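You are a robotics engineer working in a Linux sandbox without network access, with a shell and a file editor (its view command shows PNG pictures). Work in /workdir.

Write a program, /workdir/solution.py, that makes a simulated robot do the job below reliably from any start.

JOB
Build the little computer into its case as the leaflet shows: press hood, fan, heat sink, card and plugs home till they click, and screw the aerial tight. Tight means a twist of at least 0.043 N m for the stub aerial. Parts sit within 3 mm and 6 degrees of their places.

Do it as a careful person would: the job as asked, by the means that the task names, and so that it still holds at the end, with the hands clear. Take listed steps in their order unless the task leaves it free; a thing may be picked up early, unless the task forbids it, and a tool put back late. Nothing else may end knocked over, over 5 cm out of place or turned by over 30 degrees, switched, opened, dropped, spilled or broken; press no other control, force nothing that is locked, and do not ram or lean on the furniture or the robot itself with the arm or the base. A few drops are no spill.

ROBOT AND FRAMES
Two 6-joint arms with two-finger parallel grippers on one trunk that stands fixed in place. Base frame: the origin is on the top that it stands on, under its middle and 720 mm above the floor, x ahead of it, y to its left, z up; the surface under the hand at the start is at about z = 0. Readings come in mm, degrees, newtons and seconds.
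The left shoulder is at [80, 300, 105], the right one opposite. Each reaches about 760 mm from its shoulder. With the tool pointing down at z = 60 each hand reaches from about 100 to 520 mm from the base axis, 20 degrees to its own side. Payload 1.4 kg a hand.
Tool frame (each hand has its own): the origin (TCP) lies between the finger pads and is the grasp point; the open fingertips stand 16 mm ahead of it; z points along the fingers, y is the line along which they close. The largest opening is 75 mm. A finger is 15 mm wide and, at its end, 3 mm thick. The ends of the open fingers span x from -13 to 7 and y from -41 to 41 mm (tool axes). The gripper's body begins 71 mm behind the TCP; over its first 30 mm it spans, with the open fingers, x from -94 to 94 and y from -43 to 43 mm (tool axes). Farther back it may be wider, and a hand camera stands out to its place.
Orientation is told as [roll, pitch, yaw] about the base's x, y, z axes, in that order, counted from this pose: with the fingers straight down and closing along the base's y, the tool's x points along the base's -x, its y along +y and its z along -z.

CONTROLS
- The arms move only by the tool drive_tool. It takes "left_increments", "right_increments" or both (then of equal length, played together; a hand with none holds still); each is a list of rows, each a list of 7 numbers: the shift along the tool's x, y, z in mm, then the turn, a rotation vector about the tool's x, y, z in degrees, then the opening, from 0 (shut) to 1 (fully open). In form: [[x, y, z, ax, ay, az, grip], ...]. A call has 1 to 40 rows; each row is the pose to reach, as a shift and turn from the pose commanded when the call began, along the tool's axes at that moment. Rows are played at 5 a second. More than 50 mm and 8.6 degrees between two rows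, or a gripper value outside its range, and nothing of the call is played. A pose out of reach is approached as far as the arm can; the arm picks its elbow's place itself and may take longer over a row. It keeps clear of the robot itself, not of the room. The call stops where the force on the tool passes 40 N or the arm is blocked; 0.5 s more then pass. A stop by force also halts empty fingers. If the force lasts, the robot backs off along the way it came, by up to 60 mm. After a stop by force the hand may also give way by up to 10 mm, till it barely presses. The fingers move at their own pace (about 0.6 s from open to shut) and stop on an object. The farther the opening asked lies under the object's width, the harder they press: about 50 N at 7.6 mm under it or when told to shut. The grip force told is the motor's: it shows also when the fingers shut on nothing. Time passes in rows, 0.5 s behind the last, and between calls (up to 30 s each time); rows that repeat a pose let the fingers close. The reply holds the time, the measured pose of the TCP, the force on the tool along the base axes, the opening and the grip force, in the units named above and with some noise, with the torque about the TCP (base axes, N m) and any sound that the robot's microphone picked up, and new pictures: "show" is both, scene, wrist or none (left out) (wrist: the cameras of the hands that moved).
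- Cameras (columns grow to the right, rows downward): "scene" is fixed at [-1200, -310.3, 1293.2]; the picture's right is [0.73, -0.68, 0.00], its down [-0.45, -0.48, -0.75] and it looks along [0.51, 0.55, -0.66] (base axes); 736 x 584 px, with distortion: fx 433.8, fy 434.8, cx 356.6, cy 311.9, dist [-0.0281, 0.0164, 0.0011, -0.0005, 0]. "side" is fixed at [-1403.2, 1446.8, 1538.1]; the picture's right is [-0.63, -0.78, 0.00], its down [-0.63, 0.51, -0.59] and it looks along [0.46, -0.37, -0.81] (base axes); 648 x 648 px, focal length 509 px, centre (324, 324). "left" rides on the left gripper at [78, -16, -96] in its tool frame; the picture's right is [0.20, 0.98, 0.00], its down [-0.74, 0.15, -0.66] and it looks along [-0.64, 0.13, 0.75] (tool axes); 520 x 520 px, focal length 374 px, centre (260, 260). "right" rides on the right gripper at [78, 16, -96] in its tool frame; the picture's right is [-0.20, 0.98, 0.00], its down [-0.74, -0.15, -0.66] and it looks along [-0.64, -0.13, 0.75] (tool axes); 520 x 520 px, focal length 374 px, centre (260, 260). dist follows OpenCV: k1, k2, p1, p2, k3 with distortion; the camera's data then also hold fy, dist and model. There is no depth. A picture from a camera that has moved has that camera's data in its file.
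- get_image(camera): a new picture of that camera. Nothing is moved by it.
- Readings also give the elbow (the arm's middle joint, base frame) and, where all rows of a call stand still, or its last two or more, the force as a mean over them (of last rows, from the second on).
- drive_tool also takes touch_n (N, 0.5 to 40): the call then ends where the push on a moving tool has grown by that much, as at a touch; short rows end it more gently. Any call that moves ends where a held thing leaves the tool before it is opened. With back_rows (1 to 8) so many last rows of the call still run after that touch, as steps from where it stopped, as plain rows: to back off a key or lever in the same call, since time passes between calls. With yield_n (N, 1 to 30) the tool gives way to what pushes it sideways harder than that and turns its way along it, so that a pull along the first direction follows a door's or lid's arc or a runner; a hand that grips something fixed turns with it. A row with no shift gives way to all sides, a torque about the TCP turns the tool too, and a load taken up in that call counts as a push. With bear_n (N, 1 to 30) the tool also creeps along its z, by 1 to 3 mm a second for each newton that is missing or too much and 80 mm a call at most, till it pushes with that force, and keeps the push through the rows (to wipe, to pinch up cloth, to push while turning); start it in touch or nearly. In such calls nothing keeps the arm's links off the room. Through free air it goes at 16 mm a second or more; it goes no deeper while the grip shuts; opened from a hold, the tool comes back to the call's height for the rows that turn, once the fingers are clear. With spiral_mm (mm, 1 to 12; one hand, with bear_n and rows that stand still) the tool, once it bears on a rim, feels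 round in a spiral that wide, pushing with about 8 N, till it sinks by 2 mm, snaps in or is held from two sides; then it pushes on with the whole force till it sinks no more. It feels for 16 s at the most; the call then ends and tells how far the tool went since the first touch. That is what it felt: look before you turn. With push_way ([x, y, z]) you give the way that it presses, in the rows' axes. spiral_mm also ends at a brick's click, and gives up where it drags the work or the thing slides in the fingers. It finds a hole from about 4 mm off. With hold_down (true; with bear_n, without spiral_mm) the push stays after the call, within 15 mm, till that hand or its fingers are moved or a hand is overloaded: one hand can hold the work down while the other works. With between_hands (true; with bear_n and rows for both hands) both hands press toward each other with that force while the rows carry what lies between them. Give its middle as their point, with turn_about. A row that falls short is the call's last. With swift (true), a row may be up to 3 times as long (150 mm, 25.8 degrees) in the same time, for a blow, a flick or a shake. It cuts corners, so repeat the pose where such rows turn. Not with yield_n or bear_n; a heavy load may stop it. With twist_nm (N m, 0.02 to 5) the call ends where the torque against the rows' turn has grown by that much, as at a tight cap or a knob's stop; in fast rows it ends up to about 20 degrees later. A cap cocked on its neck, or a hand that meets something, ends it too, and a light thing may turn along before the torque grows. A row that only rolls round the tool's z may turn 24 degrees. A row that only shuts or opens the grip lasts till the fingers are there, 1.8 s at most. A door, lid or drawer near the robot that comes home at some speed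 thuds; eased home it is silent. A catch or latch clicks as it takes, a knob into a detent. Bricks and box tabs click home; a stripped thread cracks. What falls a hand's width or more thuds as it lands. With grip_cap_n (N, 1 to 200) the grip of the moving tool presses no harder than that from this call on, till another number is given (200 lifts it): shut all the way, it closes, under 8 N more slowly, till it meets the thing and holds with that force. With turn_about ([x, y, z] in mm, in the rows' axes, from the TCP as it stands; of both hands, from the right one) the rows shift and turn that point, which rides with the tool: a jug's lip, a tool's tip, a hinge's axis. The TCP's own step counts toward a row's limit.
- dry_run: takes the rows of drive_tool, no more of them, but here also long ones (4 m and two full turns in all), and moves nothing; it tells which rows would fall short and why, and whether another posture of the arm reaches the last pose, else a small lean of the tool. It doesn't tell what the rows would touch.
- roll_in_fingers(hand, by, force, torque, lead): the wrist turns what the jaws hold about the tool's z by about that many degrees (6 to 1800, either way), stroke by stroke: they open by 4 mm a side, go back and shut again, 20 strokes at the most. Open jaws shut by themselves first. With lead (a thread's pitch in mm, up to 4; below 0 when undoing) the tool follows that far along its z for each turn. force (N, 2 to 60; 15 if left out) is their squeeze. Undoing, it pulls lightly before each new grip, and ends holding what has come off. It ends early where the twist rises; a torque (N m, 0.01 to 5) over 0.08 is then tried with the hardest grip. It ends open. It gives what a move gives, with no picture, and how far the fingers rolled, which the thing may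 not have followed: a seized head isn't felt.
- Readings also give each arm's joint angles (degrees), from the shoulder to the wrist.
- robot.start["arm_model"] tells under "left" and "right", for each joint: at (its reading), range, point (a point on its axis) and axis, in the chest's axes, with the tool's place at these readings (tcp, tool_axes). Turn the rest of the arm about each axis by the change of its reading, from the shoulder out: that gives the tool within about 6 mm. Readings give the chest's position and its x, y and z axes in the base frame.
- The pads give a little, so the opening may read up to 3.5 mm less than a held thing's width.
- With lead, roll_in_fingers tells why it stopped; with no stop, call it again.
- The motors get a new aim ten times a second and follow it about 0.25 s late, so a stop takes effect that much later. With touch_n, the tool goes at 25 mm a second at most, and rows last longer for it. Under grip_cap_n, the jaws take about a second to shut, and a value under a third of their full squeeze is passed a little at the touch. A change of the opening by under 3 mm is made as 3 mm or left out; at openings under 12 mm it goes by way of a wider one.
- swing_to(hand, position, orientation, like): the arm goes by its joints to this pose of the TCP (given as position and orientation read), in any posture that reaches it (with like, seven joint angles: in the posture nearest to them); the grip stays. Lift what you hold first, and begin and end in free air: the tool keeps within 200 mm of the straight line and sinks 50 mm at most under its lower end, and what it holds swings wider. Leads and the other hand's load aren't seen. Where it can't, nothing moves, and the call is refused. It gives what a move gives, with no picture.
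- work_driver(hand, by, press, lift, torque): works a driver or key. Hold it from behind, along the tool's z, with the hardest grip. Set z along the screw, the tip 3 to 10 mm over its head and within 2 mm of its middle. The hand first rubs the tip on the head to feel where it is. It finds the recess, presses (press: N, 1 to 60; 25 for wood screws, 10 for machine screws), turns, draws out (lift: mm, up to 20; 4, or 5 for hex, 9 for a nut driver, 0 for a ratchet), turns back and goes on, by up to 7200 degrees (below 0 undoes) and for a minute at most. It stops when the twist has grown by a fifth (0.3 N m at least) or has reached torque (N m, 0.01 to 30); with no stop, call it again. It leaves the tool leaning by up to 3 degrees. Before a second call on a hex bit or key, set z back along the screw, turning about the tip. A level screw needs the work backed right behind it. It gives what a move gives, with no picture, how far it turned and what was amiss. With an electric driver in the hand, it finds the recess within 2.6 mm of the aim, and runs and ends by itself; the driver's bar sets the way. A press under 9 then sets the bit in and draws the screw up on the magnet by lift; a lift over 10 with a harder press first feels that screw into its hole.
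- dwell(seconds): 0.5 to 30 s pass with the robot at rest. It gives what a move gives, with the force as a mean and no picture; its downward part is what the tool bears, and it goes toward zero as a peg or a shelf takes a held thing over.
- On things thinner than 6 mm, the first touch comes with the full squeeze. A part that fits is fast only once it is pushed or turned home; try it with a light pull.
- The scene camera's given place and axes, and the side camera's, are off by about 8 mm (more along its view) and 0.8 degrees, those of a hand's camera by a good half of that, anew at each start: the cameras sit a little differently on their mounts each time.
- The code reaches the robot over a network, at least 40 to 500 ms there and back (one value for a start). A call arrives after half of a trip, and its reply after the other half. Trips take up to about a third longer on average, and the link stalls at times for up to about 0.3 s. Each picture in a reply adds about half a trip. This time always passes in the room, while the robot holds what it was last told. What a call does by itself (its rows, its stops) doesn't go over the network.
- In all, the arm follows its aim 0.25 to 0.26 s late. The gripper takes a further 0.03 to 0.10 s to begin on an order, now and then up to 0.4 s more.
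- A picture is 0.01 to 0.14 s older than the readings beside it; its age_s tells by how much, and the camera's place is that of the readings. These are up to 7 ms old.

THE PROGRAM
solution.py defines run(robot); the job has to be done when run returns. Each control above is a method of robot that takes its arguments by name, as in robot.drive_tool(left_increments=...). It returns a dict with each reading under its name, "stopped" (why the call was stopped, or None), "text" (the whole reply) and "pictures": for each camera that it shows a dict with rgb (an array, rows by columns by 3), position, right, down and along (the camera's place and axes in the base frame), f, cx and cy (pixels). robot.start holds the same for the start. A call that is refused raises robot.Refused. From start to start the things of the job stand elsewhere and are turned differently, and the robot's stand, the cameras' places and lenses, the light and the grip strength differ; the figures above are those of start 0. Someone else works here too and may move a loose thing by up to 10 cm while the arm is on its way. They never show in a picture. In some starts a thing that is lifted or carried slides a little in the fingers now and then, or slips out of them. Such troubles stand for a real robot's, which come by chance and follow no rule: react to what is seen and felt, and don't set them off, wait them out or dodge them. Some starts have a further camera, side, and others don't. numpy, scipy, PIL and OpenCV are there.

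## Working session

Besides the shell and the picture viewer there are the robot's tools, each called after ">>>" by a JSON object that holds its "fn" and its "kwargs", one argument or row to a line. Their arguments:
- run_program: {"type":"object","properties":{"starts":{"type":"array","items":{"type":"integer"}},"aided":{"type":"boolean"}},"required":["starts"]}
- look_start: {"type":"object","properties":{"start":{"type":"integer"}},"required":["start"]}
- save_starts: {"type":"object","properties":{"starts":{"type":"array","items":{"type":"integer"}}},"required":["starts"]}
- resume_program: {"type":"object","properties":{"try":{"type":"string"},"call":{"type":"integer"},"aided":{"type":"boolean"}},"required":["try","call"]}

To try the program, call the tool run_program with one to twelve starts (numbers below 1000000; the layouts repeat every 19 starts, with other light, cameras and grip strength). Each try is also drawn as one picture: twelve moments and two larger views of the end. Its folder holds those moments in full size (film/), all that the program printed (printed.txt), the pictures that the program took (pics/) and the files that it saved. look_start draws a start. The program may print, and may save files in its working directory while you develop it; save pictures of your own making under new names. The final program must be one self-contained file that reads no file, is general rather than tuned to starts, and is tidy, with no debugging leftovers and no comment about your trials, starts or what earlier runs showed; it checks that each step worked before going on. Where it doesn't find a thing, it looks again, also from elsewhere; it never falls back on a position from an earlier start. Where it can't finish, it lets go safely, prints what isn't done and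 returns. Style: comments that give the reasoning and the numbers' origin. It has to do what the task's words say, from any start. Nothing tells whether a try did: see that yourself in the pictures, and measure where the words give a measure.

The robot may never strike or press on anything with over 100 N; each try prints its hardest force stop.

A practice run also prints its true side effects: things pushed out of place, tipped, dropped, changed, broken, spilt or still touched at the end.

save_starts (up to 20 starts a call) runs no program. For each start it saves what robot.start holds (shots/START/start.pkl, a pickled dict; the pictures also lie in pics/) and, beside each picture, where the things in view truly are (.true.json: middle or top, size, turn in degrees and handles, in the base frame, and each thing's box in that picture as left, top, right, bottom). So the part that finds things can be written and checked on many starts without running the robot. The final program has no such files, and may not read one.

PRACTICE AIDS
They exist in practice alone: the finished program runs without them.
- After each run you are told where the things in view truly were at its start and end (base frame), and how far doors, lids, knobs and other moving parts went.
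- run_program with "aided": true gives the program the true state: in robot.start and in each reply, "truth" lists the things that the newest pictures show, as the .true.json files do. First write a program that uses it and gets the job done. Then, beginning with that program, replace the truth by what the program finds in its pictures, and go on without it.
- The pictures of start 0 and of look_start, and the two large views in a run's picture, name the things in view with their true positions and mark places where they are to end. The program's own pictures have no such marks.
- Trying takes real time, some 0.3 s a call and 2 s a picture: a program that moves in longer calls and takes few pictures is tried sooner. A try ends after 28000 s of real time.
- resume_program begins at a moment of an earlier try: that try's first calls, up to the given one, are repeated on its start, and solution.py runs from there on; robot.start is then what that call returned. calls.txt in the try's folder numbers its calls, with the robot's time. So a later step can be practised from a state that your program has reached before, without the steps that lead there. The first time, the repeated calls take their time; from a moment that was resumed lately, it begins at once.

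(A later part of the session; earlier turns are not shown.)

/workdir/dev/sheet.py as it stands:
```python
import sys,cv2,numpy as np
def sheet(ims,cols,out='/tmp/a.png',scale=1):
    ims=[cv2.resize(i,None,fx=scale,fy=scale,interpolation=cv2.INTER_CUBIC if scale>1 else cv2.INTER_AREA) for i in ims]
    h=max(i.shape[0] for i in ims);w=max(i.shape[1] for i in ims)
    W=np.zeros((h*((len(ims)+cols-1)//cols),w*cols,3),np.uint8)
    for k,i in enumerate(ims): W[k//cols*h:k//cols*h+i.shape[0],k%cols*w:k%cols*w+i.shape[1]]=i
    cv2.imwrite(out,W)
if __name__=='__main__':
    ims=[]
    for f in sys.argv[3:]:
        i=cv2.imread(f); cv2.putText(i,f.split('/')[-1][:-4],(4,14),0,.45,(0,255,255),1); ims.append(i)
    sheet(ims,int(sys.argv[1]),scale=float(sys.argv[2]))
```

```bash
cd /workdir/runs; grep -v '^   see' 015_start21/verbose.txt | sed -n '/PART fan/,$p' | cut -c1-190; echo ------; grep -v '^   see' 015_start28/verbose.txt | sed -n '/PART fan/,$p' | cut -c1-190
```

```text
PART fan [('right', 34, 90, 8.6), ('right', 34, 270, 8.4), ('right', 34, 0, 7.4), ('right', 34, 180, 7.2)] 0.4
  hover [ -1.56   2.12 -63.04  -0.29   0.21  -0.41] [-0.11 -0.47  0.08 -0.5  -0.52 -0.49]
  hover [-1.26  2.51  2.19  0.25 -0.17  0.09] [ 0.03  0.93 -0.13 -0.45  0.4  -0.  ]
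  hover [-0.06 -0.5   0.95  0.14  0.26  0.19] [-0.27  0.12  0.19 -0.13 -0.19 -0.16]
  down [-1.42 -0.65  0.67  0.26 -0.27  0.26] [ 0.03  0.05 -0.04  0.08  0.12  0.11] [0.9, -0.1, 1.3]
  lifted 33.4 [-1.52  0.3   0.83  0.42  0.3   0.41] [-0.13 -0.86  0.6  -0.3  -0.2  -0.13]
STATE 81 fan_picked t 192.0 cpu 24.5
  offset fan [-5.44 -1.66 35.47 -0.76  0.13 -1.46] [] [ 0.03 -0.3   0.41 -0.07 -0.48  0.14] [-4.0, -6.2, -3.6] 197.9
  offset fan [-0.27 -2.46 24.9  -0.6   0.01  0.1 ] [] [-0.09 -0.17 -0.81  0.54  0.57 -0.02] [0.7, -0.6, 1.9] 200.0
  offset fan [-0.43  0.56  8.83  0.06  0.02  0.08] [] [ 0.08 -0.19  0.52 -0.47 -0.04  0.08] [1.8, 1.0, 1.6] 202.2
  offset fan [ 0.52 -0.74 11.19 -0.06 -0.12  0.02] [] [-0.06  0.02 -0.24  0.14  0.   -0.04] [1.7, 0.6, 2.4] 204.2
  offset fan [ 1.28 -0.63  8.78  0.12 -0.04 -0.08] [] [-0.04  0.46 -0.21  0.01 -0.13  0.02] [-0.1, -1.7, 0.9] 206.4
  offset fan [-1.3  -0.35  9.51  0.01  0.21 -0.12] [] [-0.09 -0.12  0.11 -0.1   0.15 -0.01] [0.8, -0.5, 1.9] 208.5
  offset fan [ 0.54 -0.36 10.44  0.04 -0.32  0.14] [] [-0.08 -0.19  0.16 -0.19 -0.23 -0.24] [1.1, -0.2, 2.5] 210.6
  offset fan [-0.51 -0.31  4.9  -0.03  0.07  0.11] [] [-0.08 -0.19  0.16 -0.19 -0.23 -0.24] [2.6, 4.2, 12.5] 212.7
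RETRY fan
  offset fan [ 0.63 -2.68 13.08 -0.64 -0.03  0.16] [] [-0.03 -0.18 -0.38 -0.13  0.22 -0.02] [-0.6, -2.7, -0.9] 214.2
  offset fan [-0.13  0.13 10.2   0.08  0.14 -0.02] [] [ 0.02  0.13 -0.22  0.21  0.01  0.05] [1.2, -0.7, 1.4] 216.3
  offset fan [-1.18  0.23  5.1  -0.17  0.06 -0.08] [] [ 0.02  0.13 -0.22  0.21  0.01  0.05] [2.9, 4.2, 8.9] 218.4
RETRY fan
  offset fan [-1.04 -0.04 12.02 -0.31  0.2  -0.07] [] [ 0.02 -0.07 -0.22  0.17 -0.05  0.01] [-2.0, -4.9, -2.3] 220.0
  offset fan [-0.97  0.17  9.66  0.03 -0.01  0.05] [] [-0.   -0.23  0.45 -0.25 -0.   -0.13] [0.7, -1.1, 2.0] 222.0
  offset fan [-0.98  0.44 10.31  0.28  0.1   0.03] [] [-0.06 -0.02  0.    0.25 -0.25 -0.11] [0.0, -0.3, 1.7] 224.1
  offset fan [-0.64 -0.17  9.74  0.07  0.08 -0.05] [] [-0.09 -0.03  0.09 -0.04  0.05 -0.02] [1.0, 0.6, 2.7] 226.2
  offset fan [-1.52 -0.35  5.08 -0.11  0.03 -0.06] [] [-0.09 -0.03  0.09 -0.04  0.05 -0.02] [1.9, 1.8, 8.0] 228.4
RETRY fan
  offset fan [-2.94 -0.8   9.33 -0.25  0.34 -0.01] [] [-0.08 -0.12  0.55 -0.32  0.16 -0.1 ] [-2.0, -4.4, -2.4] 229.8
  offset fan [-0.53 -0.47  9.77 -0.13 -0.01 -0.05] [] [-0.   -0.15  0.26 -0.3   0.    0.02] [0.7, 0.2, 2.8] 231.9
  offset fan [ 0.76  0.37 10.45 -0.35  0.04  0.06] [] [ 0.25 -0.1   0.08 -0.14  0.3   0.21] [0.6, 0.1, 2.5] 234.0
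  offset fan [ 1.67  0.03 10.76  0.06 -0.21  0.  ] [] [ 0.03  0.17 -0.33  0.15 -0.18  0.07] [-0.3, -0.7, 1.7] 236.1
  offset fan [-0.97  0.47  8.26  0.29  0.34  0.06] [] [-0.05  0.18  0.06  0.02 -0.09 -0.16] [1.1, 0.7, 2.3] 238.3
  offset fan [-0.94 -0.62  8.91  0.04  0.08 -0.07] [] [-0.15 -0.02  0.28 -0.21  0.06 -0.1 ] [0.7, 1.2, 2.3] 240.3
  offset fan [-0.44 -0.58  9.68  0.    0.02 -0.1 ] [] [-0.08 -0.01  0.07 -0.06 -0.04 -0.01] [1.2, 0.0, 2.2] 242.4
  offset fan [-0.82 -0.89  5.17 -0.17 -0.02 -0.07] [] [-0.08 -0.01  0.07 -0.06 -0.04 -0.01] [2.8, 3.9, 8.9] 244.5
RETRY fan
trouble the fan does not go in
------
PART fan [('left', 34, 180, 13.0), ('left', 34, 0, 13.0), ('right', 34, 0, 13.0), ('right', 34, 180, 13.0)] 0.7
  hover [  1.76  -0.41 -69.98  -0.59  -0.07  -0.86] [ 0.06 -0.32 -0.21  0.24  0.26 -0.26]
  hover [ 0.33  0.14 -0.54 -0.08  0.06 -0.31] [-0.1  -0.1  -0.03 -0.02 -0.18  0.18]
  down [ 0.44 -0.26 -0.35 -0.    0.22 -0.32] [ 0.01 -0.09  0.07 -0.04 -0.03  0.01] [0.0, -0.3, 1.9]
  lifted 32.9 [-0.13  0.46 -0.06  0.57 -0.01 -0.49] [-0.1   0.99 -0.14  0.11 -0.   -0.1 ]
STATE 74 fan_picked t 198.7 cpu 22.5
   WIDE base
  offset fan [ 1.61  4.81 28.98 -0.12 -1.3  -1.26] [] [ 0.04  0.36 -0.18  0.11  0.02 -0.01] [0.2, -3.8, 1.1] 202.7
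  offset fan [-0.95 -1.75 19.51 -0.24  0.05  0.35] [] [ 0.04  0.1   0.07 -0.07  0.14 -0.07] [1.0, 0.3, 1.7] 205.2
  offset fan [-0.57  0.3  10.29  0.41 -0.06  0.13] [] [-0.19 -0.08 -0.01 -0.09 -0.31 -0.13] [0.3, 0.2, 2.4] 207.5
  offset fan [-0.42 -0.65  5.13  0.15 -0.25  0.17] [] [-0.19 -0.08 -0.01 -0.09 -0.31 -0.13] [-0.2, -1.8, 11.8] 209.8
RETRY fan
  offset fan [-1.07 -0.31 10.58  0.11 -0.25  0.18] [] [-0.   -0.05  0.07 -0.2   0.02 -0.  ] [0.3, 2.8, -1.8] 211.6
  offset fan [ 0.15 -0.75 10.02  0.09 -0.17 -0.05] [] [-0.13 -0.04 -0.01  0.03 -0.11 -0.26] [1.5, 1.0, 1.0] 213.9
  offset fan [ 0.09 -0.21 10.23 -0.04  0.2   0.04] [] [ 0.06 -0.18  0.16 -0.14  0.16  0.1 ] [1.2, 0.2, 2.4] 216.2
  offset fan [ 0.89 -0.81  5.07 -0.13 -0.1   0.03] [] [ 0.06 -0.18  0.16 -0.14  0.16  0.1 ] [-1.2, 0.3, 11.1] 218.7
RETRY fan
  offset fan [-0.46  0.01 11.13 -0.12  0.04  0.02] [] [-0.05 -0.04 -0.07 -0.23  0.14 -0.06] [0.8, 3.2, -1.5] 220.5
  offset fan [ 1.33 -1.04  5.09 -0.27 -0.27  0.06] [] [-0.05 -0.04 -0.07 -0.23  0.14 -0.06] [-0.2, -1.5, 12.4] 223.0
RETRY fan
  offset fan [ 0.65 -0.71 10.67 -0.4  -0.23 -0.01] [] [ 0.07 -0.09  0.05 -0.16  0.16 -0.13] [-0.5, 2.8, -1.9] 224.8
  offset fan [ 1.07  1.1   9.67  0.05 -0.36  0.04] [] [ 0.14  0.22 -0.23  0.14 -0.2   0.13] [0.8, 0.4, 2.2] 227.1
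  offset fan [ 0.16  0.13  9.93 -0.09  0.04  0.15] [] [ 0.09  0.02 -0.01 -0.01  0.07  0.21] [0.8, 1.4, 2.5] 229.5
  offset fan [ 1.02 -0.51  4.83 -0.15 -0.01  0.21] [] [ 0.09  0.02 -0.01 -0.01  0.07  0.21] [0.3, -1.5, 12.2] 231.9
RETRY fan
trouble the fan does not go in
```

```bash
cd /workdir/runs; for s in 30 23 19; do echo "--- $s"; grep -v '^   see' 015_start$s/verbose.txt | grep -v 'hover\|down\|STATE\|back\|stroke' | cut -c1-150 | awk '/offset/{last=$0; buf[n++%2]=$0; next} {if(n>0){for(i=(n>1?n-2:0);i<n;i++)print buf[i%2]}; n=0; print}' | sed 's/\] \[\] \[[^]]*\]/]/' ; done
```

```text
--- 30
   WIDE board
PART board [('left', 16, 0, 6.2), ('right', 25.7, 0, 6.0), ('left', 16, 0, 3.4)] 0.3
  lifted 15.2 [-0.26 -0.19  0.67  0.02  0.31  0.13] [ 0.14 -1.18  0.76 -0.03  0.17  0.09]
  offset board [-0.03 -0.83 12.23  0.09 -0.06  0.13] [0.2, 1.0, 1.0] 59.4
  offset board [ 0.04 -0.62  0.7  -0.29 -0.03  0.12] [-1.1, 1.3, 5.7] 61.9
  relaxed [-2.4, 3.5, -1.7]
  offset board [ 0.1  -0.08  0.01  0.33  0.04  0.01] [-3.5, 5.7, -2.3] 66.1
board l 16 0 [ 0.1 -0.1  0. ]
PART heat sink [('right', 22, 180, 12.3), ('right', 22, 90, 12.3), ('right', 22, 90, 9.7), ('right', 22, 0, 9.7)] 0.5
  lifted 21.4 [ 0.41  0.09  0.81  0.1  -0.1   0.07] [-0.02  0.16  0.35 -0.16 -0.07 -0.02]
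  offset heat sink [-0.53  0.16  7.93 -0.34 -0.47 -0.06] [0.7, -0.3, 1.2] 95.6
  offset heat sink [-0.24 -0.02  1.28 -0.15 -0.72 -0.11] [1.5, 1.0, 6.6] 97.8
   [40 drive_tool t=100.0] None ['heard: snap']
  press 20 [1.9, 2.1, 23.5] [-0.1  0.2  0.4 -0.4 -0.3  0. ]
  relaxed [0.7, 1.2, 2.8]
  offset heat sink [-0.27  0.14  0.39 -0.18 -1.06 -0.15] [0.7, 1.2, 2.8] 101.2
  offset heat sink [ 0.06 -0.04  0.02 -0.01 -0.06 -0.12] [-0.3, -0.6, -2.5] 104.6
heat sink r 22 180 [ 0.1 -0.   0. ]
PART card [('right', 4.7, 180, 16.8), ('right', 4.7, 0, 16.8), ('right', 33, 0, 13.0), ('right', 4.7, 180, 12.8)] 0.5
  lifted 3.9 [-0.97  0.29 -0.02  0.12  0.41  0.15] [-0.06  0.39  0.    0.25 -0.02 -0.07]
   WIDE card
  offset card [-0.01  0.14  7.54 -0.01 -0.19  0.  ] [1.2, 0.5, 2.7] 131.4
  offset card [ 0.21  0.09  3.63  0.02 -0.32 -0.03] [2.5, 1.0, 8.7] 133.6
RETRY card
   WIDE board
  offset card [-0.13  0.32  3.59  4.29 -0.24 -0.06] [-2.8, -2.9, -2.5] 135.3
   WIDE board
  offset card [ 0.04  0.3   3.77  7.08 -0.28  0.43] [-0.3, -1.1, 0.7] 137.3
   WIDE board
  offset card [-0.15  0.02  5.54  6.46  1.43 -0.07] [1.3, 0.3, 2.0] 139.4
  offset card [ 0.07 -4.35 11.03  0.08 -0.23  0.23] ['board'] [-0.2  -0.25 -0.07  0.05 -0.12 -0.36] [-0.1, -0.2, 1.6] 141.5
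   WIDE board
  offset card [  2.48  -1.35  17.44 -11.28   3.26   0.71] [0.7, -0.3, 2.0] 143.7
   WIDE board
  offset card [-1.05 -0.06  9.54  0.08 -0.11  0.02] [2.1, 0.5, 2.4] 152.2
  offset card [-2.15  0.02  5.14 -0.06 -0.24 -0.08] [3.6, 4.1, 10.0] 156.3
RETRY card
  offset card [ 0.12  0.58  9.91 -0.17 -0.11  0.  ] [0.5, 0.7, 2.2] 166.2
  offset card [ 0.65  0.04  3.43 -0.32 -0.34 -0.07] [-0.2, -0.6, 8.0] 168.3
   [73 drive_tool t=170.4] None ['heard: snap']
  press 20 [-1.4, 0.0, 20.4] [ 0.1  0.7  0.4 -0.6 -0.3  0.1]
  relaxed [1.0, 1.6, 3.0]
  offset card [ 0.5   0.06 -0.96 -0.22 -0.1  -0.06] [1.0, 1.6, 3.0] 171.6
  offset card [ 0.09 -0.12  0.04  0.16  0.09 -0.25] [-1.2, -1.8, -3.7] 174.6
card r 4.7 180 [ 0.1 -0.1  0. ]
PART hood [('left', 58.7, 0, 13.3), ('left', 58.7, 0, 9.4), ('left', 58.7, 0, 7.3), ('left', 58.7, 0, 5.5)] 0.1
  lifted 58.2 [-0.39 -0.03 -0.15 -0.2   0.04  0.01] [-0.19  0.94  0.39 -0.23 -0.03 -0.03]
  offset hood [-0.08  0.71 12.76  0.    0.03  0.05] ['board'] [-0.06  0.2  -0.02 -0.11  0.05  0.  ] [1.7, -1.5, 2.3] 203.4
  offset hood [-0.26  0.25  2.27  0.06 -0.09 -0.  ] ['board'] [-0.06  0.2  -0.02 -0.11  0.05  0.  ] [3.9, -4.9, 5.3] 205.8
  press 20 [-0.4, 0.9, 20.9] [ 0.1  0.3  0.6 -0.  -0.1 -0. ]
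   [90 drive_tool t=209.8] None ['heard: snap']
  press 27 [-3.4, 3.1, 23.5] [0.2 1.  0.7 0.2 0.  0.1]
  relaxed [-3.6, 4.1, -0.4]
  offset hood [-0.4  -0.1   0.58  0.31  0.19 -0.11] ['board'] [-0.06  0.2  -0.02 -0.11  0.05  0.  ] [-3.6, 4.1, -0.4] 211.2
  offset hood [ 0.16  0.07  0.18  0.57  0.31 -0.08] [-5.1, 8.3, -3.0] 214.8
hood l 58.7 0 [0.2 0.1 0.2]
PART fan [('right', 34, 0, 13.0), ('right', 34, 90, 11.9), ('right', 34, 270, 10.4), ('right', 34, 0, 9.2)] 0.3
  lifted 32.9 [-0.2  -0.14  0.42  0.37  0.26 -0.01] [-0.1  -0.78  0.43 -0.12 -0.05  0.1 ]
  offset fan [-0.01  0.03 11.05  0.08 -0.24  0.08] [0.8, -0.6, 1.3] 238.8
  offset fan [-0.02  0.37  0.26  0.27 -0.04  0.06] [4.3, 2.4, 7.9] 241.0
   [105 drive_tool t=243.1] None ['heard: snap']
  press 20 [0.9, 0.1, 22.0] [ 0.   0.2  0.5 -0.5  0.3 -0.1]
  relaxed [3.5, 0.8, 3.9]
  offset fan [-0.15  0.65 -0.59  0.34  0.12  0.16] [3.5, 0.8, 3.9] 244.3
  offset fan [ 0.04  0.19  0.07 -0.09 -0.13 -0.18] [-0.5, -1.3, -2.3] 248.0
fan r 34 0 [0.  0.2 0.1]
PART aerial [('right', 10.8, 210, 17.2), ('right', 10.8, 300, 17.2), ('right', 10.8, 240, 17.2), ('right', 10.8, 180, 17.2)] 3.7
  lifted 9.4 [0.5  0.23 0.76 0.28 0.69 0.06] [-0.26 -0.19  0.21 -0.37 -0.02 -0.15]
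  offset aerial [ 0.58  0.66 26.21  0.28  0.16  0.02] [0.0, -1.3, 1.7] 281.7
  offset aerial [-0.25  0.5   2.31  0.04  0.17 -0.03] [2.1, -0.7, 8.5] 284.6
  relaxed [-1.3, -1.0, -0.6]
  offset aerial [ 0.19  0.16  3.01 -0.03 -0.14 -0.  ] [-5.1, -3.2, -3.1] 289.6
aerial r 10.8 210 [0.2 0.2 3. ]
screw r 1280
PART receiver [('right', 8.5, 0, 3.2), ('right', 18, 180, -0.5), ('right', 18, 0, -0.5), ('right', 18, 180, -0.9)] 0.4
  lifted 7.6 [ 0.94 -0.3   0.73 -0.22  0.5   1.35] [-0.31 -0.43  0.12 -0.03  0.07 -0.21]
  offset receiver [-0.53  0.52 18.55  0.12 -0.03  0.09] [0.2, -0.8, 2.0] 443.8
  offset receiver [-0.11 -0.11  1.68  0.32  0.1  -0.02] [3.9, 4.2, 8.3] 446.3
   [179 drive_tool t=448.4] None ['heard: snap']
  press 20 [1.8, 0.6, 22.6] [ 0.1  0.1  0.5 -0.7 -0.3  0.1]
  relaxed [1.5, 1.4, 2.8]
  offset receiver [ 0.07 -0.1   1.5   0.34  0.37 -0.06] [1.5, 1.4, 2.8] 449.6
  offset receiver [-0.18  0.51  0.07 -0.28 -0.08 -0.15] [-2.6, -3.2, -2.1] 452.9
receiver r 8.5 0 [-0.2  0.5  0.1]
PART stick [('right', 8.5, 0, 10.4), ('left', 18, 0, 10.0), ('right', 18, 0, 10.0), ('right', 18, 180, 10.0)] 0.5
  lifted 17.0 [-0.62  0.39 -1.5   0.42  0.62 -0.75] [-0.2  -0.49 -0.    0.38 -0.01 -0.18]
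  offset stick [-0.19 -0.16 20.14  0.47  0.06  0.17] [1.3, -0.1, 2.2] 478.8
  offset stick [ 0.07 -0.44  5.63 -0.21 -0.07  0.18] [1.6, 2.2, 11.1] 481.6
   [193 drive_tool t=483.6] None ['heard: snap']
  press 20 [-0.1, -0.3, 19.0] [-0.   1.1  0.   0.4 -0.3 -0.2]
  relaxed [1.4, 0.7, 4.3]
  offset stick [-0.25  0.22  0.66  0.65  0.51  0.07] [1.4, 0.7, 4.3] 484.8
  offset stick [-0.17 -0.84  0.43  0.35 -0.18  0.08] [0.7, -0.3, -2.3] 487.8
stick r 18 180 [-0.2 -0.8  0.4]
--- 23
PART board [('left', 16, 0, 16.0), ('left', 25.7, 0, 15.0), ('left', 16, 0, 11.4), ('left', 25.7, 0, 10.2)] 0.3
  lifted 15.0 [-0.27  0.31  0.14  0.32  0.11 -0.06] [-0.19 -0.73  0.25 -0.08 -0.14 -0.09]
  offset board [-0.   -0.63 11.15 -0.05  0.08 -0.3 ] [0.5, -0.6, 1.6] 54.9
  offset board [-0.05 -0.11  0.35 -0.08 -0.03 -0.04] [1.3, -2.0, 10.2] 57.7
  relaxed [-1.1, 1.7, -0.7]
  offset board [-0.13 -0.16  0.12 -0.06  0.02 -0.08] [-0.1, 0.9, -2.6] 63.3
board l 16 0 [-0.1 -0.2  0.1]
PART heat sink [('left', 22, 180, 12.3), ('left', 22, 90, 12.3), ('left', 22, 90, 9.7), ('left', 22, 0, 9.7)] 0.5
  lifted 21.4 [ 0.81 -0.38  0.88 -0.56  0.24 -0.68] [-0.02  0.12  0.64 -0.44 -0.13 -0.02]
  offset heat sink [-0.2   0.62  8.27 -0.03 -0.21  0.18] [0.5, -0.2, 1.9] 102.9
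  offset heat sink [-0.03  0.39  0.84 -0.18 -0.17  0.18] [1.6, -3.1, 8.3] 105.5
   [39 drive_tool t=108.3] None ['heard: snap']
  press 20 [0.3, -0.7, 23.1] [ 0.1  0.4  0.  -0.2 -0.2  0.1]
  relaxed [0.1, 3.3, 1.1]
  offset heat sink [-0.18 -0.   -0.02 -0.31 -0.11  0.13] ['heat sink'] [-0.09 -0.32  0.41 -0.31 -0.03  0.06] [0.1, 3.3, 1.1] 109.9
  offset heat sink [-0.14  0.08 -0.03 -0.05 -0.03  0.29] [1.2, -0.6, -2.6] 113.9
heat sink l 22 180 [-0.1  0.1 -0. ]
PART card [('left', 4.7, 180, 14.7), ('left', 4.7, 0, 14.7), ('left', 33, 180, 13.0), ('left', 4.7, 180, 12.8)] 0.6
  lifted 3.7 [-0.41  0.11 -1.54 -0.43 -0.11  0.88] [-0.07  0.24  0.06  0.07 -0.07  0.03]
  offset card [-0.43  0.21  9.19 -0.    0.3  -0.12] [0.1, 2.3, 1.2] 147.7
  offset card [ 0.34  0.    2.71 -0.07  0.14 -0.19] [1.4, -5.7, 7.9] 150.1
   [55 drive_tool t=152.7] None ['heard: snap']
  press 20 [-0.6, 2.1, 20.6] [ 0.1  0.5  0.4 -0.6  0.   0.1]
  relaxed [1.7, -0.7, 1.9]
  offset card [ 0.01 -0.04 -0.85 -0.02  0.72 -0.23] [1.7, -0.7, 1.9] 154.2
  offset card [-0.03  0.2   0.01  0.1   0.    0.14] [0.6, 1.5, -3.0] 158.2
card l 4.7 180 [-0.   0.2  0. ]
PART hood [('left', 58.7, 0, 15.7), ('left', 58.7, 0, 14.0), ('left', 58.7, 0, 5.6)] 0.1
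  lifted 58.1 [-0.93  0.01 -0.21  0.01  0.15 -0.36] [-0.07  0.01  0.61 -0.29  0.04  0.03]
   WIDE hood
  offset hood [-0.44 -0.37 14.45  0.14  0.05 -0.07] [0.7, -0.2, 1.7] 186.3
  offset hood [ 0.11 -0.53  1.73 -0.12 -0.09  0.08] [2.1, -6.1, 7.7] 189.1
   [69 drive_tool t=191.8] None ['heard: snap']
  press 20 [-0.7, -1.2, 24.0] [ 0.2  0.2  0.3 -0.4 -0.2  0.1]
  relaxed [-0.6, 1.5, 0.6]
  offset hood [ 0.26 -0.09  0.66 -0.04 -0.53  0.07] [-0.6, 1.5, 0.6] 193.4
  offset hood [-0.2  -0.16  0.12 -0.05 -0.43  0.22] [-0.7, 2.0, -2.8] 197.4
hood l 58.7 0 [-0.2 -0.2  0.1]
PART fan [('left', 34, 270, 13.0), ('right', 34, 270, 13.0), ('right', 34, 180, 13.0), ('left', 34, 90, 13.0)] 0.6
  lifted 33.3 [-0.16 -0.11 -0.2  -0.11 -0.7   0.38] [-0.06  0.62  0.14  0.02 -0.06 -0.08]
  offset fan [ 0.74 -0.04 10.73 -0.    0.13 -0.09] [0.7, -0.5, 2.2] 225.8
  offset fan [ 2.12 -0.69  6.77 -0.85 -0.8  -0.08] [1.7, -1.6, 8.5] 228.5
RETRY fan
  offset fan [ 0.08 -0.27 10.19  0.33 -0.08  0.12] [1.8, 0.4, 1.7] 238.9
  offset fan [ 0.04 -0.35  1.52  0.04 -0.2   0.12] [2.5, -4.3, 8.0] 241.5
   [89 drive_tool t=244.2] None ['heard: snap']
  press 20 [-0.8, 2.1, 20.4] [-0.   0.2  0.3 -0.4  0.5  0.1]
  relaxed [0.3, 1.1, 1.0]
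  offset fan [ 0.01 -0.23  0.44  0.05 -0.3   0.23] [0.3, 1.1, 1.0] 245.8
  offset fan [0.06 0.01 0.02 0.02 0.08 0.13] [-0.9, 0.6, -2.6] 249.9
fan l 34 270 [0.1 0.  0. ]
PART aerial [('right', 10.8, 60, 18.0), ('right', 10.8, 90, 18.0), ('right', 10.8, 120, 18.0), ('right', 10.8, 180, 18.0)] 3.3
  lifted 9.5 [-0.16 -0.28  1.63 -0.2   0.35 -0.05] [-0.11  0.47 -0.04  0.01 -0.03 -0.11]
  offset aerial [-0.32  0.26 27.07 -0.11  0.28 -0.15] [1.1, -0.7, 2.7] 287.4
  offset aerial [ 0.38  0.41  2.05 -0.16 -0.26 -0.3 ] [1.3, 2.2, 12.5] 291.1
  relaxed [-0.5, -0.3, 1.1]
  offset aerial [ 0.13  0.32  3.02 -0.08 -0.19 -0.  ] [-2.1, -4.1, -2.6] 297.6
aerial r 10.8 60 [0.1 0.3 3. ]
screw r 1280
PART receiver [('right', 18, 180, 16.0), ('right', 18, 180, 12.7), ('right', 18, 180, 7.3), ('right', 18, 0, 6.2)] 0.4
  lifted 17.0 [ 0.54 -0.16  0.51  0.2  -0.67 -0.58] [-0.01  0.31  0.08 -0.1   0.01 -0.11]
  offset receiver [-0.58 -0.08 19.21  0.15 -0.2  -0.29] [1.4, -0.2, 3.2] 470.7
  offset receiver [-0.22 -1.26 10.08 -1.12  0.15  0.38] [-0.7, -0.5, 14.4] 473.9
RETRY receiver
  offset receiver [ 0.13  0.12 18.2   0.07 -0.14 -0.15] [0.8, -1.0, 1.6] 478.8
  offset receiver [ 0.36 -0.06  2.18 -0.02 -0.07 -0.23] [0.2, 0.4, 10.7] 481.8
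   [165 drive_tool t=484.3] None ['heard: snap']
  press 20 [1.8, -1.2, 21.1] [ 0.   0.6  0.4  0.5 -0.4 -0.1]
  relaxed [-0.6, -0.8, 2.2]
  offset receiver [-0.01 -0.13  1.42  0.08  0.11 -0.29] [-0.6, -0.8, 2.2] 485.9
  offset receiver [ 0.01  0.01  0.03 -0.04 -0.02 -0.22] [0.0, 0.1, -3.7] 490.0
receiver r 18 0 [0. 0. 0.]
PART stick [('right', 18, 180, 17.8), ('right', 18, 180, 12.2), ('right', 18, 180, 9.9), ('right', 8.5, 180, 9.3)] 0.4
  lifted 17.0 [ 0.93  0.18  0.63 -0.14 -0.49  0.57] [-0.01  0.18  0.37 -0.47  0.01 -0.01]
   WIDE stick
  offset stick [ 0.95  1.74 18.31  0.67  0.03 -0.37] [0.0, -0.6, 2.0] 513.8
  offset stick [ 0.69  0.47 19.76  0.19  0.04  0.04] [-0.2, -1.8, 2.2] 516.3
   WIDE board
  offset stick [ 0.37 -0.08 17.24 -0.05 -0.01 -0.15] ['board'] [-0.11  0.14  0.25 -0.22 -0.07  0.04] [0.5, -0.5, 0.9] 524.0
  offset stick [ 0.44 -0.79  1.02 -0.27  0.01 -0.04] ['board'] [-0.11  0.14  0.25 -0.22 -0.07  0.04] [0.6, -1.0, 7.4] 527.1
  press 20 [-0.8, -0.8, 22.7] [ 0.2  0.2  0.  -0.1  0.5  0.1]
  press 27 [0.8, -0.7, 25.9] [ 0.1  0.8  0.4 -0.1  0.5  0.1]
  press 34 [-0.2, 0.3, 34.8] [ 0.1  0.9  0.5 -0.2  0.6  0. ]
  relaxed [1.1, 0.5, 4.5]
   WIDE stick
  offset stick [ 0.77 -0.84  1.11 -0.26 -0.16 -0.02] ['board', 'stick'] [-0.11  0.14  0.25 -0.22 -0.07  0.04] [1.1, 0.5, 4.5] 535.7
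RETRY stick
  offset stick [-0.3  -0.48 19.55 -0.52  0.29 -0.29] ['board'] [-0.09  0.41 -0.17  0.05 -0.07 -0.11] [0.4, 1.1, -2.2] 538.1
   WIDE stick
  offset stick [ 1.72 -1.41  0.87 -0.39 -0.42  0.08] ['board', 'stick'] [-0.09  0.41 -0.17  0.05 -0.07 -0.11] [2.5, 0.6, 9.9] 541.4
RETRY stick
  offset stick [ 0.66 -0.17 18.56  0.15 -0.01  0.26] ['board'] [ 0.06  0.02  0.07 -0.16  0.06 -0.11] [0.7, -1.6, 1.9] 546.5
  offset stick [-0.23 -0.14 19.5   0.23  0.12  0.14] ['board'] [ 0.08 -0.18  0.06 -0.05  0.04  0.03] [-0.9, -1.1, 1.8] 549.2
   WIDE stick
  offset stick [ 0.37 -0.44  0.36 -0.17 -0.17  0.1 ] ['board', 'stick'] [ 0.08 -0.18  0.06 -0.05  0.04  0.03] [0.8, 0.3, 7.7] 552.5
  press 20 [1.7, -0.7, 20.2] [ 0.1  0.2  0.  -0.1  0.4  0. ]
  press 27 [-0.7, -0.3, 29.1] [ 0.1  0.7  0.4 -0.1  0.4  0. ]
  press 34 [1.0, -0.2, 34.2] [ 0.   1.   0.4 -0.1  0.5 -0. ]
  relaxed [-0.6, -1.7, 3.1]
  offset stick [ 0.42 -0.36  0.5  -0.25 -0.21  0.12] ['board', 'stick'] [ 0.08 -0.18  0.06 -0.05  0.04  0.03] [-0.6, -1.7, 3.1] 561.1
RETRY stick
  offset stick [-0.51  0.11 19.29 -0.52 -0.07 -0.18] ['board'] [-0.19  0.34 -0.12 -0.08 -0.07  0.  ] [0.0, -0.5, -2.1] 563.5
   WIDE stick
  offset stick [ 1.38 -1.31  0.24 -0.56 -0.25 -0.11] ['board', 'stick'] [-0.19  0.34 -0.12 -0.08 -0.07  0.  ] [1.4, 3.3, 6.5] 566.8
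  press 20 [0.0, -0.9, 22.2] [ 0.2  0.3  0.1 -0.2  0.3  0.1]
  press 27 [-0.2, -0.5, 26.0] [ 0.2  0.7  0.4 -0.3  0.3  0.1]
  press 34 [-0.8, -0.6, 33.3] [ 0.2  0.9  0.5 -0.3  0.3  0.1]
  relaxed [-1.1, -1.4, 3.0]
  offset stick [  0.15  -9.65 -11.93  -6.78   0.5   -0.25] ['board'] [-0.19  0.34 -0.12 -0.08 -0.07  0.  ] [-1.1, -1.4, 3.0] 575.5
RETRY stick
trouble the stick does not go in
--- 19
PART board [('left', 16, 0, 12.4), ('left', 16, 0, 8.8)] 0.2
  lifted 15.2 [-0.18 -1.16  0.26 -0.19 -0.05 -0.03] [-0.16 -0.86  0.47 -0.24  0.21 -0.24]
  offset board [ 0.43 -0.4  10.9  -0.16 -0.12  0.06] [1.7, -0.3, 1.4] 60.9
  offset board [-0.58 -0.66  1.47 -0.7   0.34  0.24] [-0.6, 0.4, 7.6] 63.6
  relaxed [0.8, 0.2, 0.8]
  offset board [-0.41 -0.07  0.13  0.32 -0.02  0.17] [-0.3, 0.7, -2.4] 69.3
board l 16 0 [-0.4 -0.1  0.1]
PART heat sink [('left', 22, 0, 12.3), ('left', 22, 180, 12.3), ('left', 22, 270, 12.3), ('left', 22, 90, 9.7)] 0.4
  lifted 21.4 [ 1.37  0.4   0.24 -0.   -0.23 -0.18] [-0.09  0.78 -0.49  0.37 -0.13 -0.07]
  offset heat sink [ 0.53 -0.19  8.39  0.25  0.02  0.19] ['heat sink'] [ 0.14 -0.08  0.15 -0.19  0.18  0.31] [0.9, 0.5, 2.4] 95.2
  offset heat sink [ 0.81  0.56  0.27  0.19 -0.07 -0.11] ['heat sink'] [ 0.14 -0.08  0.15 -0.19  0.18  0.31] [1.2, -2.3, 8.5] 98.0
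   [33 drive_tool t=100.8] None ['heard: snap']
  press 20 [0.4, -0.4, 21.6] [-0.1  0.3  0.5 -0.6 -0.6 -0.1]
  relaxed [0.2, -0.1, 3.3]
  offset heat sink [ 0.54  0.14 -0.29  0.1   0.06 -0.16] ['heat sink'] [ 0.14 -0.08  0.15 -0.19  0.18  0.31] [0.2, -0.1, 3.3] 102.5
  offset heat sink [ 0.11  0.04  0.04 -0.02  0.02 -0.11] [-0.9, 0.8, -2.4] 106.6
heat sink l 22 0 [0.1 0.  0. ]
PART card [('left', 4.7, 0, 16.8), ('left', 4.7, 180, 16.8), ('left', 33, 180, 13.0), ('right', 4.7, 180, 12.8)] 0.5
  lifted 3.9 [-2.2   0.42 -0.03  0.01  0.26  0.94] [-0.04  0.01  0.32 -0.23  0.05  0.06]
  offset card [ 0.32  0.24 11.42  0.04 -0.1   0.15] ['card'] [ 0.01 -0.03 -0.24  0.22 -0.06  0.13] [-0.5, 0.0, 2.0] 135.6
  offset card [ 0.37  0.19  3.54  0.05 -0.18  0.1 ] ['card'] [ 0.01 -0.03 -0.24  0.22 -0.06  0.13] [0.4, -1.2, 7.9] 138.5
   [47 drive_tool t=141.2] None ['heard: snap']
  press 20 [1.4, -1.3, 21.6] [-0.   0.7  0.5 -0.7 -0.5  0.1]
  relaxed [-3.2, 3.6, 1.0]
  offset card [-0.17  0.18  0.51 -0.08  0.1   0.13] ['card'] [ 0.01 -0.03 -0.24  0.22 -0.06  0.13] [-3.2, 3.6, 1.0] 142.8
  offset card [-0.15 -0.01 -0.05 -0.05  0.06 -0.35] ['board'] [-0.03  0.21  0.19 -0.27  0.06 -0.04] [-1.5, 1.0, -2.5] 146.8
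card l 4.7 0 [-0.1 -0.  -0. ]
PART hood [('left', 58.7, 0, 18.0), ('left', 58.7, 0, 5.2)] 0.1
  lifted 58.4 [-0.98 -0.29  0.65 -0.43  0.51 -0.34] [-0.03 -0.36  0.3  -0.03 -0.   -0.03]
  offset hood [-0.49 -0.13 14.08 -0.25  0.25 -0.01] ['board'] [-0.06  0.31 -0.43  0.51 -0.03 -0.07] [-0.4, 0.4, 1.1] 180.5
  offset hood [-0.27  0.08  1.62  0.38 -0.02 -0.02] ['board'] [-0.06  0.31 -0.43  0.51 -0.03 -0.07] [2.0, -2.1, 6.4] 183.4
  press 20 [0.2, -1.2, 20.1] [ 0.1  0.3  0.5 -0.6 -0.4  0.1]
   [62 drive_tool t=188.5] None ['heard: snap']
  press 27 [-2.8, 1.1, 25.1] [ 0.1  1.1  0.4 -0.3 -0.4  0.2]
  relaxed [-0.8, -0.5, 3.0]
  offset hood [ 0.06 -0.05  0.41  0.71  0.18 -0.02] [-0.8, -0.5, 3.0] 190.2
  offset hood [0.02 0.12 0.04 0.85 0.16 0.04] [-2.5, 4.1, -1.7] 194.6
hood l 58.7 0 [0.  0.1 0. ]
PART fan [('left', 34, 90, 13.0), ('left', 34, 0, 13.0), ('left', 34, 180, 13.0), ('left', 34, 0, 11.8)] 0.6
  lifted 33.1 [ 0.11  0.41 -1.78  0.25 -0.24 -0.02] [-0.12  0.61 -0.05  0.05 -0.01 -0.11]
  offset fan [-0.1   0.04  8.51 -0.1   0.08 -0.06] ['board'] [ 0.01 -0.05  0.41 -0.38  0.01 -0.01] [1.0, 0.6, 1.4] 220.6
  offset fan [ 0.01  0.01  0.83 -0.18  0.17 -0.06] [3.5, -0.8, 6.3] 223.4
   [76 drive_tool t=226.2] None ['heard: snap']
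  press 20 [0.9, -1.0, 21.9] [-0.   0.4  0.6 -0.5  0.2 -0. ]
  relaxed [-0.2, 0.0, 2.6]
  offset fan [ 0.38  0.14 -0.05 -0.14  0.07 -0.05] [-0.2, 0.0, 2.6] 227.8
  offset fan [ 0.14  0.1   0.05  0.02  0.05 -0.06] ['board'] [ 0.06 -0.23  0.89 -0.57  0.1   0.07] [-2.7, 3.1, -3.2] 232.1
fan l 34 90 [0.1 0.1 0. ]
PART aerial [('right', 10.8, 0, 14.0), ('right', 10.8, 30, 14.0), ('right', 10.8, 300, 14.0), ('right', 10.8, 60, 14.0)] 3.1
  lifted 9.7 [-0.8   0.86  0.79  0.31  0.65 -0.66] [ 0.02 -0.04  0.31 -0.24  0.1   0.02]
  offset aerial [ 0.04  0.49 25.92 -0.07 -0.18  0.06] ['board'] [ 0.03  0.18 -0.09 -0.04  0.17  0.01] [1.3, 0.6, 2.3] 264.5
  offset aerial [ 3.   -2.41  6.56 -0.22 -0.29  0.09] ['board'] [ 0.03  0.18 -0.09 -0.04  0.17  0.01] [3.4, 3.6, 9.0] 268.1
RETRY aerial
  offset aerial [-0.41  0.03 27.73  0.07  0.12  0.06] ['board'] [ 0.03 -0.06 -0.01  0.05 -0.02  0.01] [1.1, 0.1, 3.1] 279.2
  offset aerial [ 1.19 -1.53  5.93 -0.05 -0.06  0.1 ] ['board'] [ 0.03 -0.06 -0.01  0.05 -0.02  0.01] [2.5, 1.3, 13.3] 283.1
RETRY aerial
  offset aerial [ 0.39  0.03 25.37 -0.22 -0.01 -0.05] ['board'] [-0.05  0.06  0.24 -0.26 -0.14 -0.01] [1.3, 0.8, 2.6] 291.4
  offset aerial [ 0.83 -0.54  6.14  0.13  0.31 -0.02] ['board'] [-0.05  0.06  0.24 -0.26 -0.14 -0.01] [2.5, 2.5, 7.8] 295.0
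RETRY aerial
  offset aerial [ 0.24 -0.12 28.12  0.14  0.41 -0.04] ['board'] [-0.04 -0.03  0.15 -0.22 -0.08 -0.04] [-6.3, -5.8, -3.1] 297.7
  offset aerial [ 1.65 -2.06  5.59 -0.79 -0.25 -0.01] ['board'] [-0.04 -0.03  0.15 -0.22 -0.08 -0.04] [2.6, 2.0, 11.6] 301.5
RETRY aerial
trouble the aerial does not go in
```

```bash
cd /workdir/runs; sed -n '/PART stick/,$p' 015_start23/verbose.txt | cut -c1-170 | head -60; ls 015_start23/ov | tail -30 | tr '\n' ' '
```

```text
PART stick [('right', 18, 180, 17.8), ('right', 18, 180, 12.2), ('right', 18, 180, 9.9), ('right', 8.5, 180, 9.3)] 0.4
   see 169 holder 0.62 px 1104 innov [ 1.41  2.71 -1.89 -0.09  0.09  0.49] own [ 0.02  0.02 -0.02 -0.02  0.01  0.02] 0.17s 
   see 169 stick 0.82 px 173 innov [ 0.35  0.66 -0.45 -0.56 -0.06 -0.37] own [ 0.23  0.35  0.04 -0.63  0.02 -0.25] 0.01s 
  hover [  4.62   2.16 -23.78  -0.25  -1.4   -1.46] [ 0.3  -0.4  -0.12  0.19  0.25 -0.27]
   see 170 holder 0.59 px 1179 innov [-0.1   0.26 -0.95 -0.18  0.16  0.52] own [ 0.    0.01 -0.01 -0.    0.01  0.02] 0.17s 
   see 170 stick 0.74 px 197 innov [ 0.06 -0.11 -0.24 -0.36 -0.17  0.13] own [ 0.01 -0.12 -0.05 -0.24 -0.07  0.14] 0.05s 
  hover [ 0.54  1.12 -0.47 -0.04 -0.02  0.18] [ 0.18  0.29 -0.36  0.29 -0.2   0.06]
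   see 171 holder 0.57 px 1240 innov [ 0.27  0.59 -0.46 -0.14  0.14  0.44] own [ 0.    0.01 -0.01 -0.    0.    0.01] 0.17s 
   see 171 stick 0.85 px 228 innov [ 0.02  0.17 -0.5   0.15  0.13  0.3 ] own [-0.02 -0.02 -0.07  0.02  0.06  0.26] 0.01s 
  down [ 0.19  1.16  0.61 -0.1   0.03  0.16] [-0.01  0.03  0.06 -0.28 -0.08 -0.06] [0.4, -0.3, 2.4]
   see 172 stick 0.73 px 186 innov [-0.06  0.4  -0.89 -0.17 -0.76  0.32] own [-0.37 -0.18 -0.04 -0.25 -0.3   0.38] 0.09s 
   see 173 stick 0.70 px 204 innov [ 0.24  0.71 -0.86  0.22 -0.27 -0.18] own [ 0.04  0.03 -0.03 -0.02 -0.08 -0.07] 0.08s 
  lifted 17.0 [ 0.93  0.18  0.63 -0.14 -0.49  0.57] [-0.01  0.18  0.37 -0.47  0.01 -0.01]
STATE 173 stic_picked t 507.8 cpu 51.0
   see 174 base 0.71 px 563 innov [-0.16 -0.45  1.06 -0.82 -0.16 -0.49] own [-0.31  0.45  0.   -0.07 -0.01 -0.22] 0.16s 
   see 174 board 0.56 px 529 innov [ 0.23  0.64  0.45 -0.09  0.   -0.21] own [ 0.    0.01 -0.01 -0.   -0.   -0.  ] 0.07s 
   see 174 hood 0.71 px 1627 innov [ 0.59  0.52  1.04  0.44 -0.17  0.04] own [ 0.01  0.01 -0.01  0.01 -0.    0.  ] 0.13s 
   WIDE stick
   see 174 stick 0.74 px 180 innov [ 0.82  4.61 -6.13  4.35 -0.12  0.19] own [ 0.55  3.54 -4.7   3.9  -0.3   0.11] 0.05s 
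  offset stick [ 1.38  3.67 30.55  2.88 -0.76  1.13] [] [ 0.13 -0.13  0.42 -0.32 -0.3   0.13] [3.0, 4.4, 2.2] 511.2
   see 175 base 0.76 px 518 innov [ 0.3  -0.13  0.3   0.3   0.04  0.15] own [ 0.05 -0.1   0.01  0.01  0.    0.03] 0.05s 
   see 175 board 0.54 px 498 innov [-0.21  0.49 -0.16 -0.06 -0.02 -0.2 ] own [-0.01  0.01 -0.01 -0.   -0.   -0.  ] 0.08s 
   see 175 hood 0.71 px 1646 innov [ 0.05  0.34  0.42  0.29 -0.04  0.05] own [-0.    0.01 -0.    0.01  0.    0.  ] 0.14s 
   see 175 stick 0.78 px 141 innov [-0.04  1.04 -1.47  0.55  0.51 -0.28] own [-0.05  0.24 -0.25  0.21  0.16 -0.14] 0.01s 
  offset stick [ 0.95  1.74 18.31  0.67  0.03 -0.37] [] [-0.11 -0.16  0.19 -0.23  0.27  0.07] [0.0, -0.6, 2.0] 513.8
   see 176 base 0.75 px 528 innov [ 0.14 -0.27 -0.01  0.26  0.03  0.1 ] own [ 0.02 -0.07  0.    0.01  0.    0.01] 0.05s 
   see 176 board 0.52 px 488 innov [-0.25  0.48 -0.34 -0.04  0.01 -0.25] own [-0.01  0.01 -0.01 -0.   -0.   -0.  ] 0.07s 
   see 176 hood 0.72 px 1614 innov [0.05 0.27 0.28 0.24 0.01 0.03] own [-0.    0.01 -0.    0.01  0.    0.  ] 0.13s 
   see 176 stick 0.75 px 143 innov [ 0.02  0.82 -1.42  0.27  0.4   0.02] own [-0.02  0.09 -0.17  0.04  0.1   0.02] 0.01s 
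  offset stick [ 0.69  0.47 19.76  0.19  0.04  0.04] [] [-0.08 -0.08 -0.11  0.18  0.08 -0.1 ] [-0.2, -1.8, 2.2] 516.3
   see 177 base 0.77 px 539 innov [ 0.34 -0.23 -0.27  0.54  0.12  0.12] own [ 0.07 -0.13  0.    0.01  0.    0.02] 0.05s 
   WIDE board
   see 177 board 0.54 px 217 innov [-1.98 -2.67  2.85  0.4   0.09  0.56] own [-1.87 -2.54  3.04  0.33  0.06  0.56] 0.07s 
   see 177 hood 0.72 px 1581 innov [-0.11  0.41  0.32  0.03  0.05 -0.04] own [-0.    0.01 -0.01  0.    0.   -0.  ] 0.15s 
   see 177 stick 0.75 px 106 innov [-0.03  0.59 -1.01  0.24  0.41 -0.06] own [-0.04  0.08 -0.19 -0.03  0.1  -0.  ] 0.05s 
  offset stick [-0.98 -1.75 17.19  0.58  0.09 -0.65] [] [-0.06 -0.08 -0.23  0.22  0.17  0.01] [0.4, -1.7, 2.0] 518.8
   see 178 base 0.65 px 644 innov [ 0.1   0.06 -0.46  0.82  0.49  0.17] own [ 0.17 -0.21  0.01  0.03  0.01  0.06] 0.16s 
   see 178 board 0.24 px 99 innov [ 0.25  0.14 -0.37  1.28 -0.61  0.27] own [0. 0. 0. 0. 0. 0.] 0.08s FAIL
   see 178 hood 0.73 px 1651 innov [-0.17  0.46  0.91  0.06 -0.13 -0.06] own [-0.01  0.01  0.    0.    0.   -0.  ] 0.13s 
   see 178 stick 0.83 px 141 innov [-0.08  0.65 -1.09  0.23  0.43 -0.15] own [-0.03  0.06 -0.11  0.02  0.08 -0.06] 0.01s 
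  offset stick [ 1.19 -0.22 18.45 -0.07  0.04  0.04] ['board'] [-0.2   0.05  0.13  0.05 -0.12 -0.35] [0.2, -0.4, 1.1] 521.4
   see 179 base 0.67 px 641 innov [ 0.12 -0.05 -0.34  0.78  0.41  0.07] own [ 0.14 -0.17  0.01  0.02  0.01  0.04] 0.16s 
   see 179 board 0.28 px 96 innov [-0.16 -0.04 -0.67  0.71  0.38  0.04] own [0. 0. 0. 0. 0. 0.] 0.08s FAIL
   see 179 hood 0.72 px 1657 innov [-0.17  0.38  1.   -0.02 -0.15 -0.08] own [-0.01  0.    0.   -0.   -0.   -0.  ] 0.13s 
   see 179 stick 0.83 px 145 innov [-0.04  0.7  -1.19  0.15  0.38  0.  ] own [-0.02  0.07 -0.13 -0.    0.06  0.01] 0.01s 
  offset stick [ 0.37 -0.08 17.24 -0.05 -0.01 -0.15] ['board'] [-0.11  0.14  0.25 -0.22 -0.07  0.04] [0.5, -0.5, 0.9] 524.0
   see 180 base 0.75 px 604 innov [ 0.12 -0.62 -0.15  0.13  0.23 -0.12] own [ 0.14 -0.3   0.    0.    0.01 -0.05] 0.15s 
   see 180 board 0.36 px 147 innov [-0.22  0.01 -0.18  0.33 -0.34  0.3 ] own [0. 0. 0. 0. 0. 0.] 0.07s FAIL
   see 180 hood 0.70 px 1708 innov [-0.16  0.5   0.51  0.02 -0.17 -0.08] own [-0.01  0.01 -0.    0.   -0.   -0.  ] 0.13s 
   see 180 stick 0.70 px 103 innov [-0.28 -0.   -0.18  0.18  0.37  0.15] own [-0.14 -0.03 -0.09  0.03  0.13  0.08] 0.04s 
  offset stick [ 0.44 -0.79  1.02 -0.27  0.01 -0.04] ['board'] [-0.11  0.14  0.25 -0.22 -0.07  0.04] [0.6, -1.0, 7.4] 527.1
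  press 20 [-0.8, -0.8, 22.7] [ 0.2  0.2  0.  -0.1  0.5  0.1]
  press 27 [0.8, -0.7, 25.9] [ 0.1  0.8  0.4 -0.1  0.5  0.1]
  press 34 [-0.2, 0.3, 34.8] [ 0.1  0.9  0.5 -0.2  0.6  0. ]
  relaxed [1.1, 0.5, 4.5]
   see 184 base 0.71 px 619 innov [-0.22  0.02  0.15  0.17  0.26  0.13] own [-0.01 -0.19  0.    0.01  0.01  0.11] 0.15s 
   see 184 board 0.42 px 152 innov [-0.36  0.23  0.57  0.07  0.06  0.14] own [0. 0. 0. 0. 0. 0.] 0.07s FAIL
   see 184 hood 0.70 px 1713 innov [-0.07  0.6   0.74 -0.04 -0.06 -0.03] own [-0.    0.01 -0.   -0.   -0.   -0.  ] 0.13s 
   WIDE stick
   see 184 stick 0.81 px 66 innov [ -1.63  -4.81 -13.74  -2.98   1.13  -0.54] own [0. 0. 0. 0. 0. 0.] 0.05s FAIL
160.jpg 161.jpg 162.jpg 163.jpg 164.jpg 166.jpg 168.jpg 169.jpg 170.jpg 171.jpg 172.jpg 173.jpg 174.jpg 175.jpg 176.jpg 177.jpg 178.jpg 179.jpg 180.jpg 184.jpg 185.jpg 186.jpg 187.jpg 188.jpg 189.jpg 190.jpg 194.jpg 195.jpg 196.jpg 200.jpg 
```

```bash
cd /workdir/runs/015_start23; python ../../dev/sheet.py 3 0.75 ov/{173,174,176,177,180,184}.jpg
```

```text
(no output)
```

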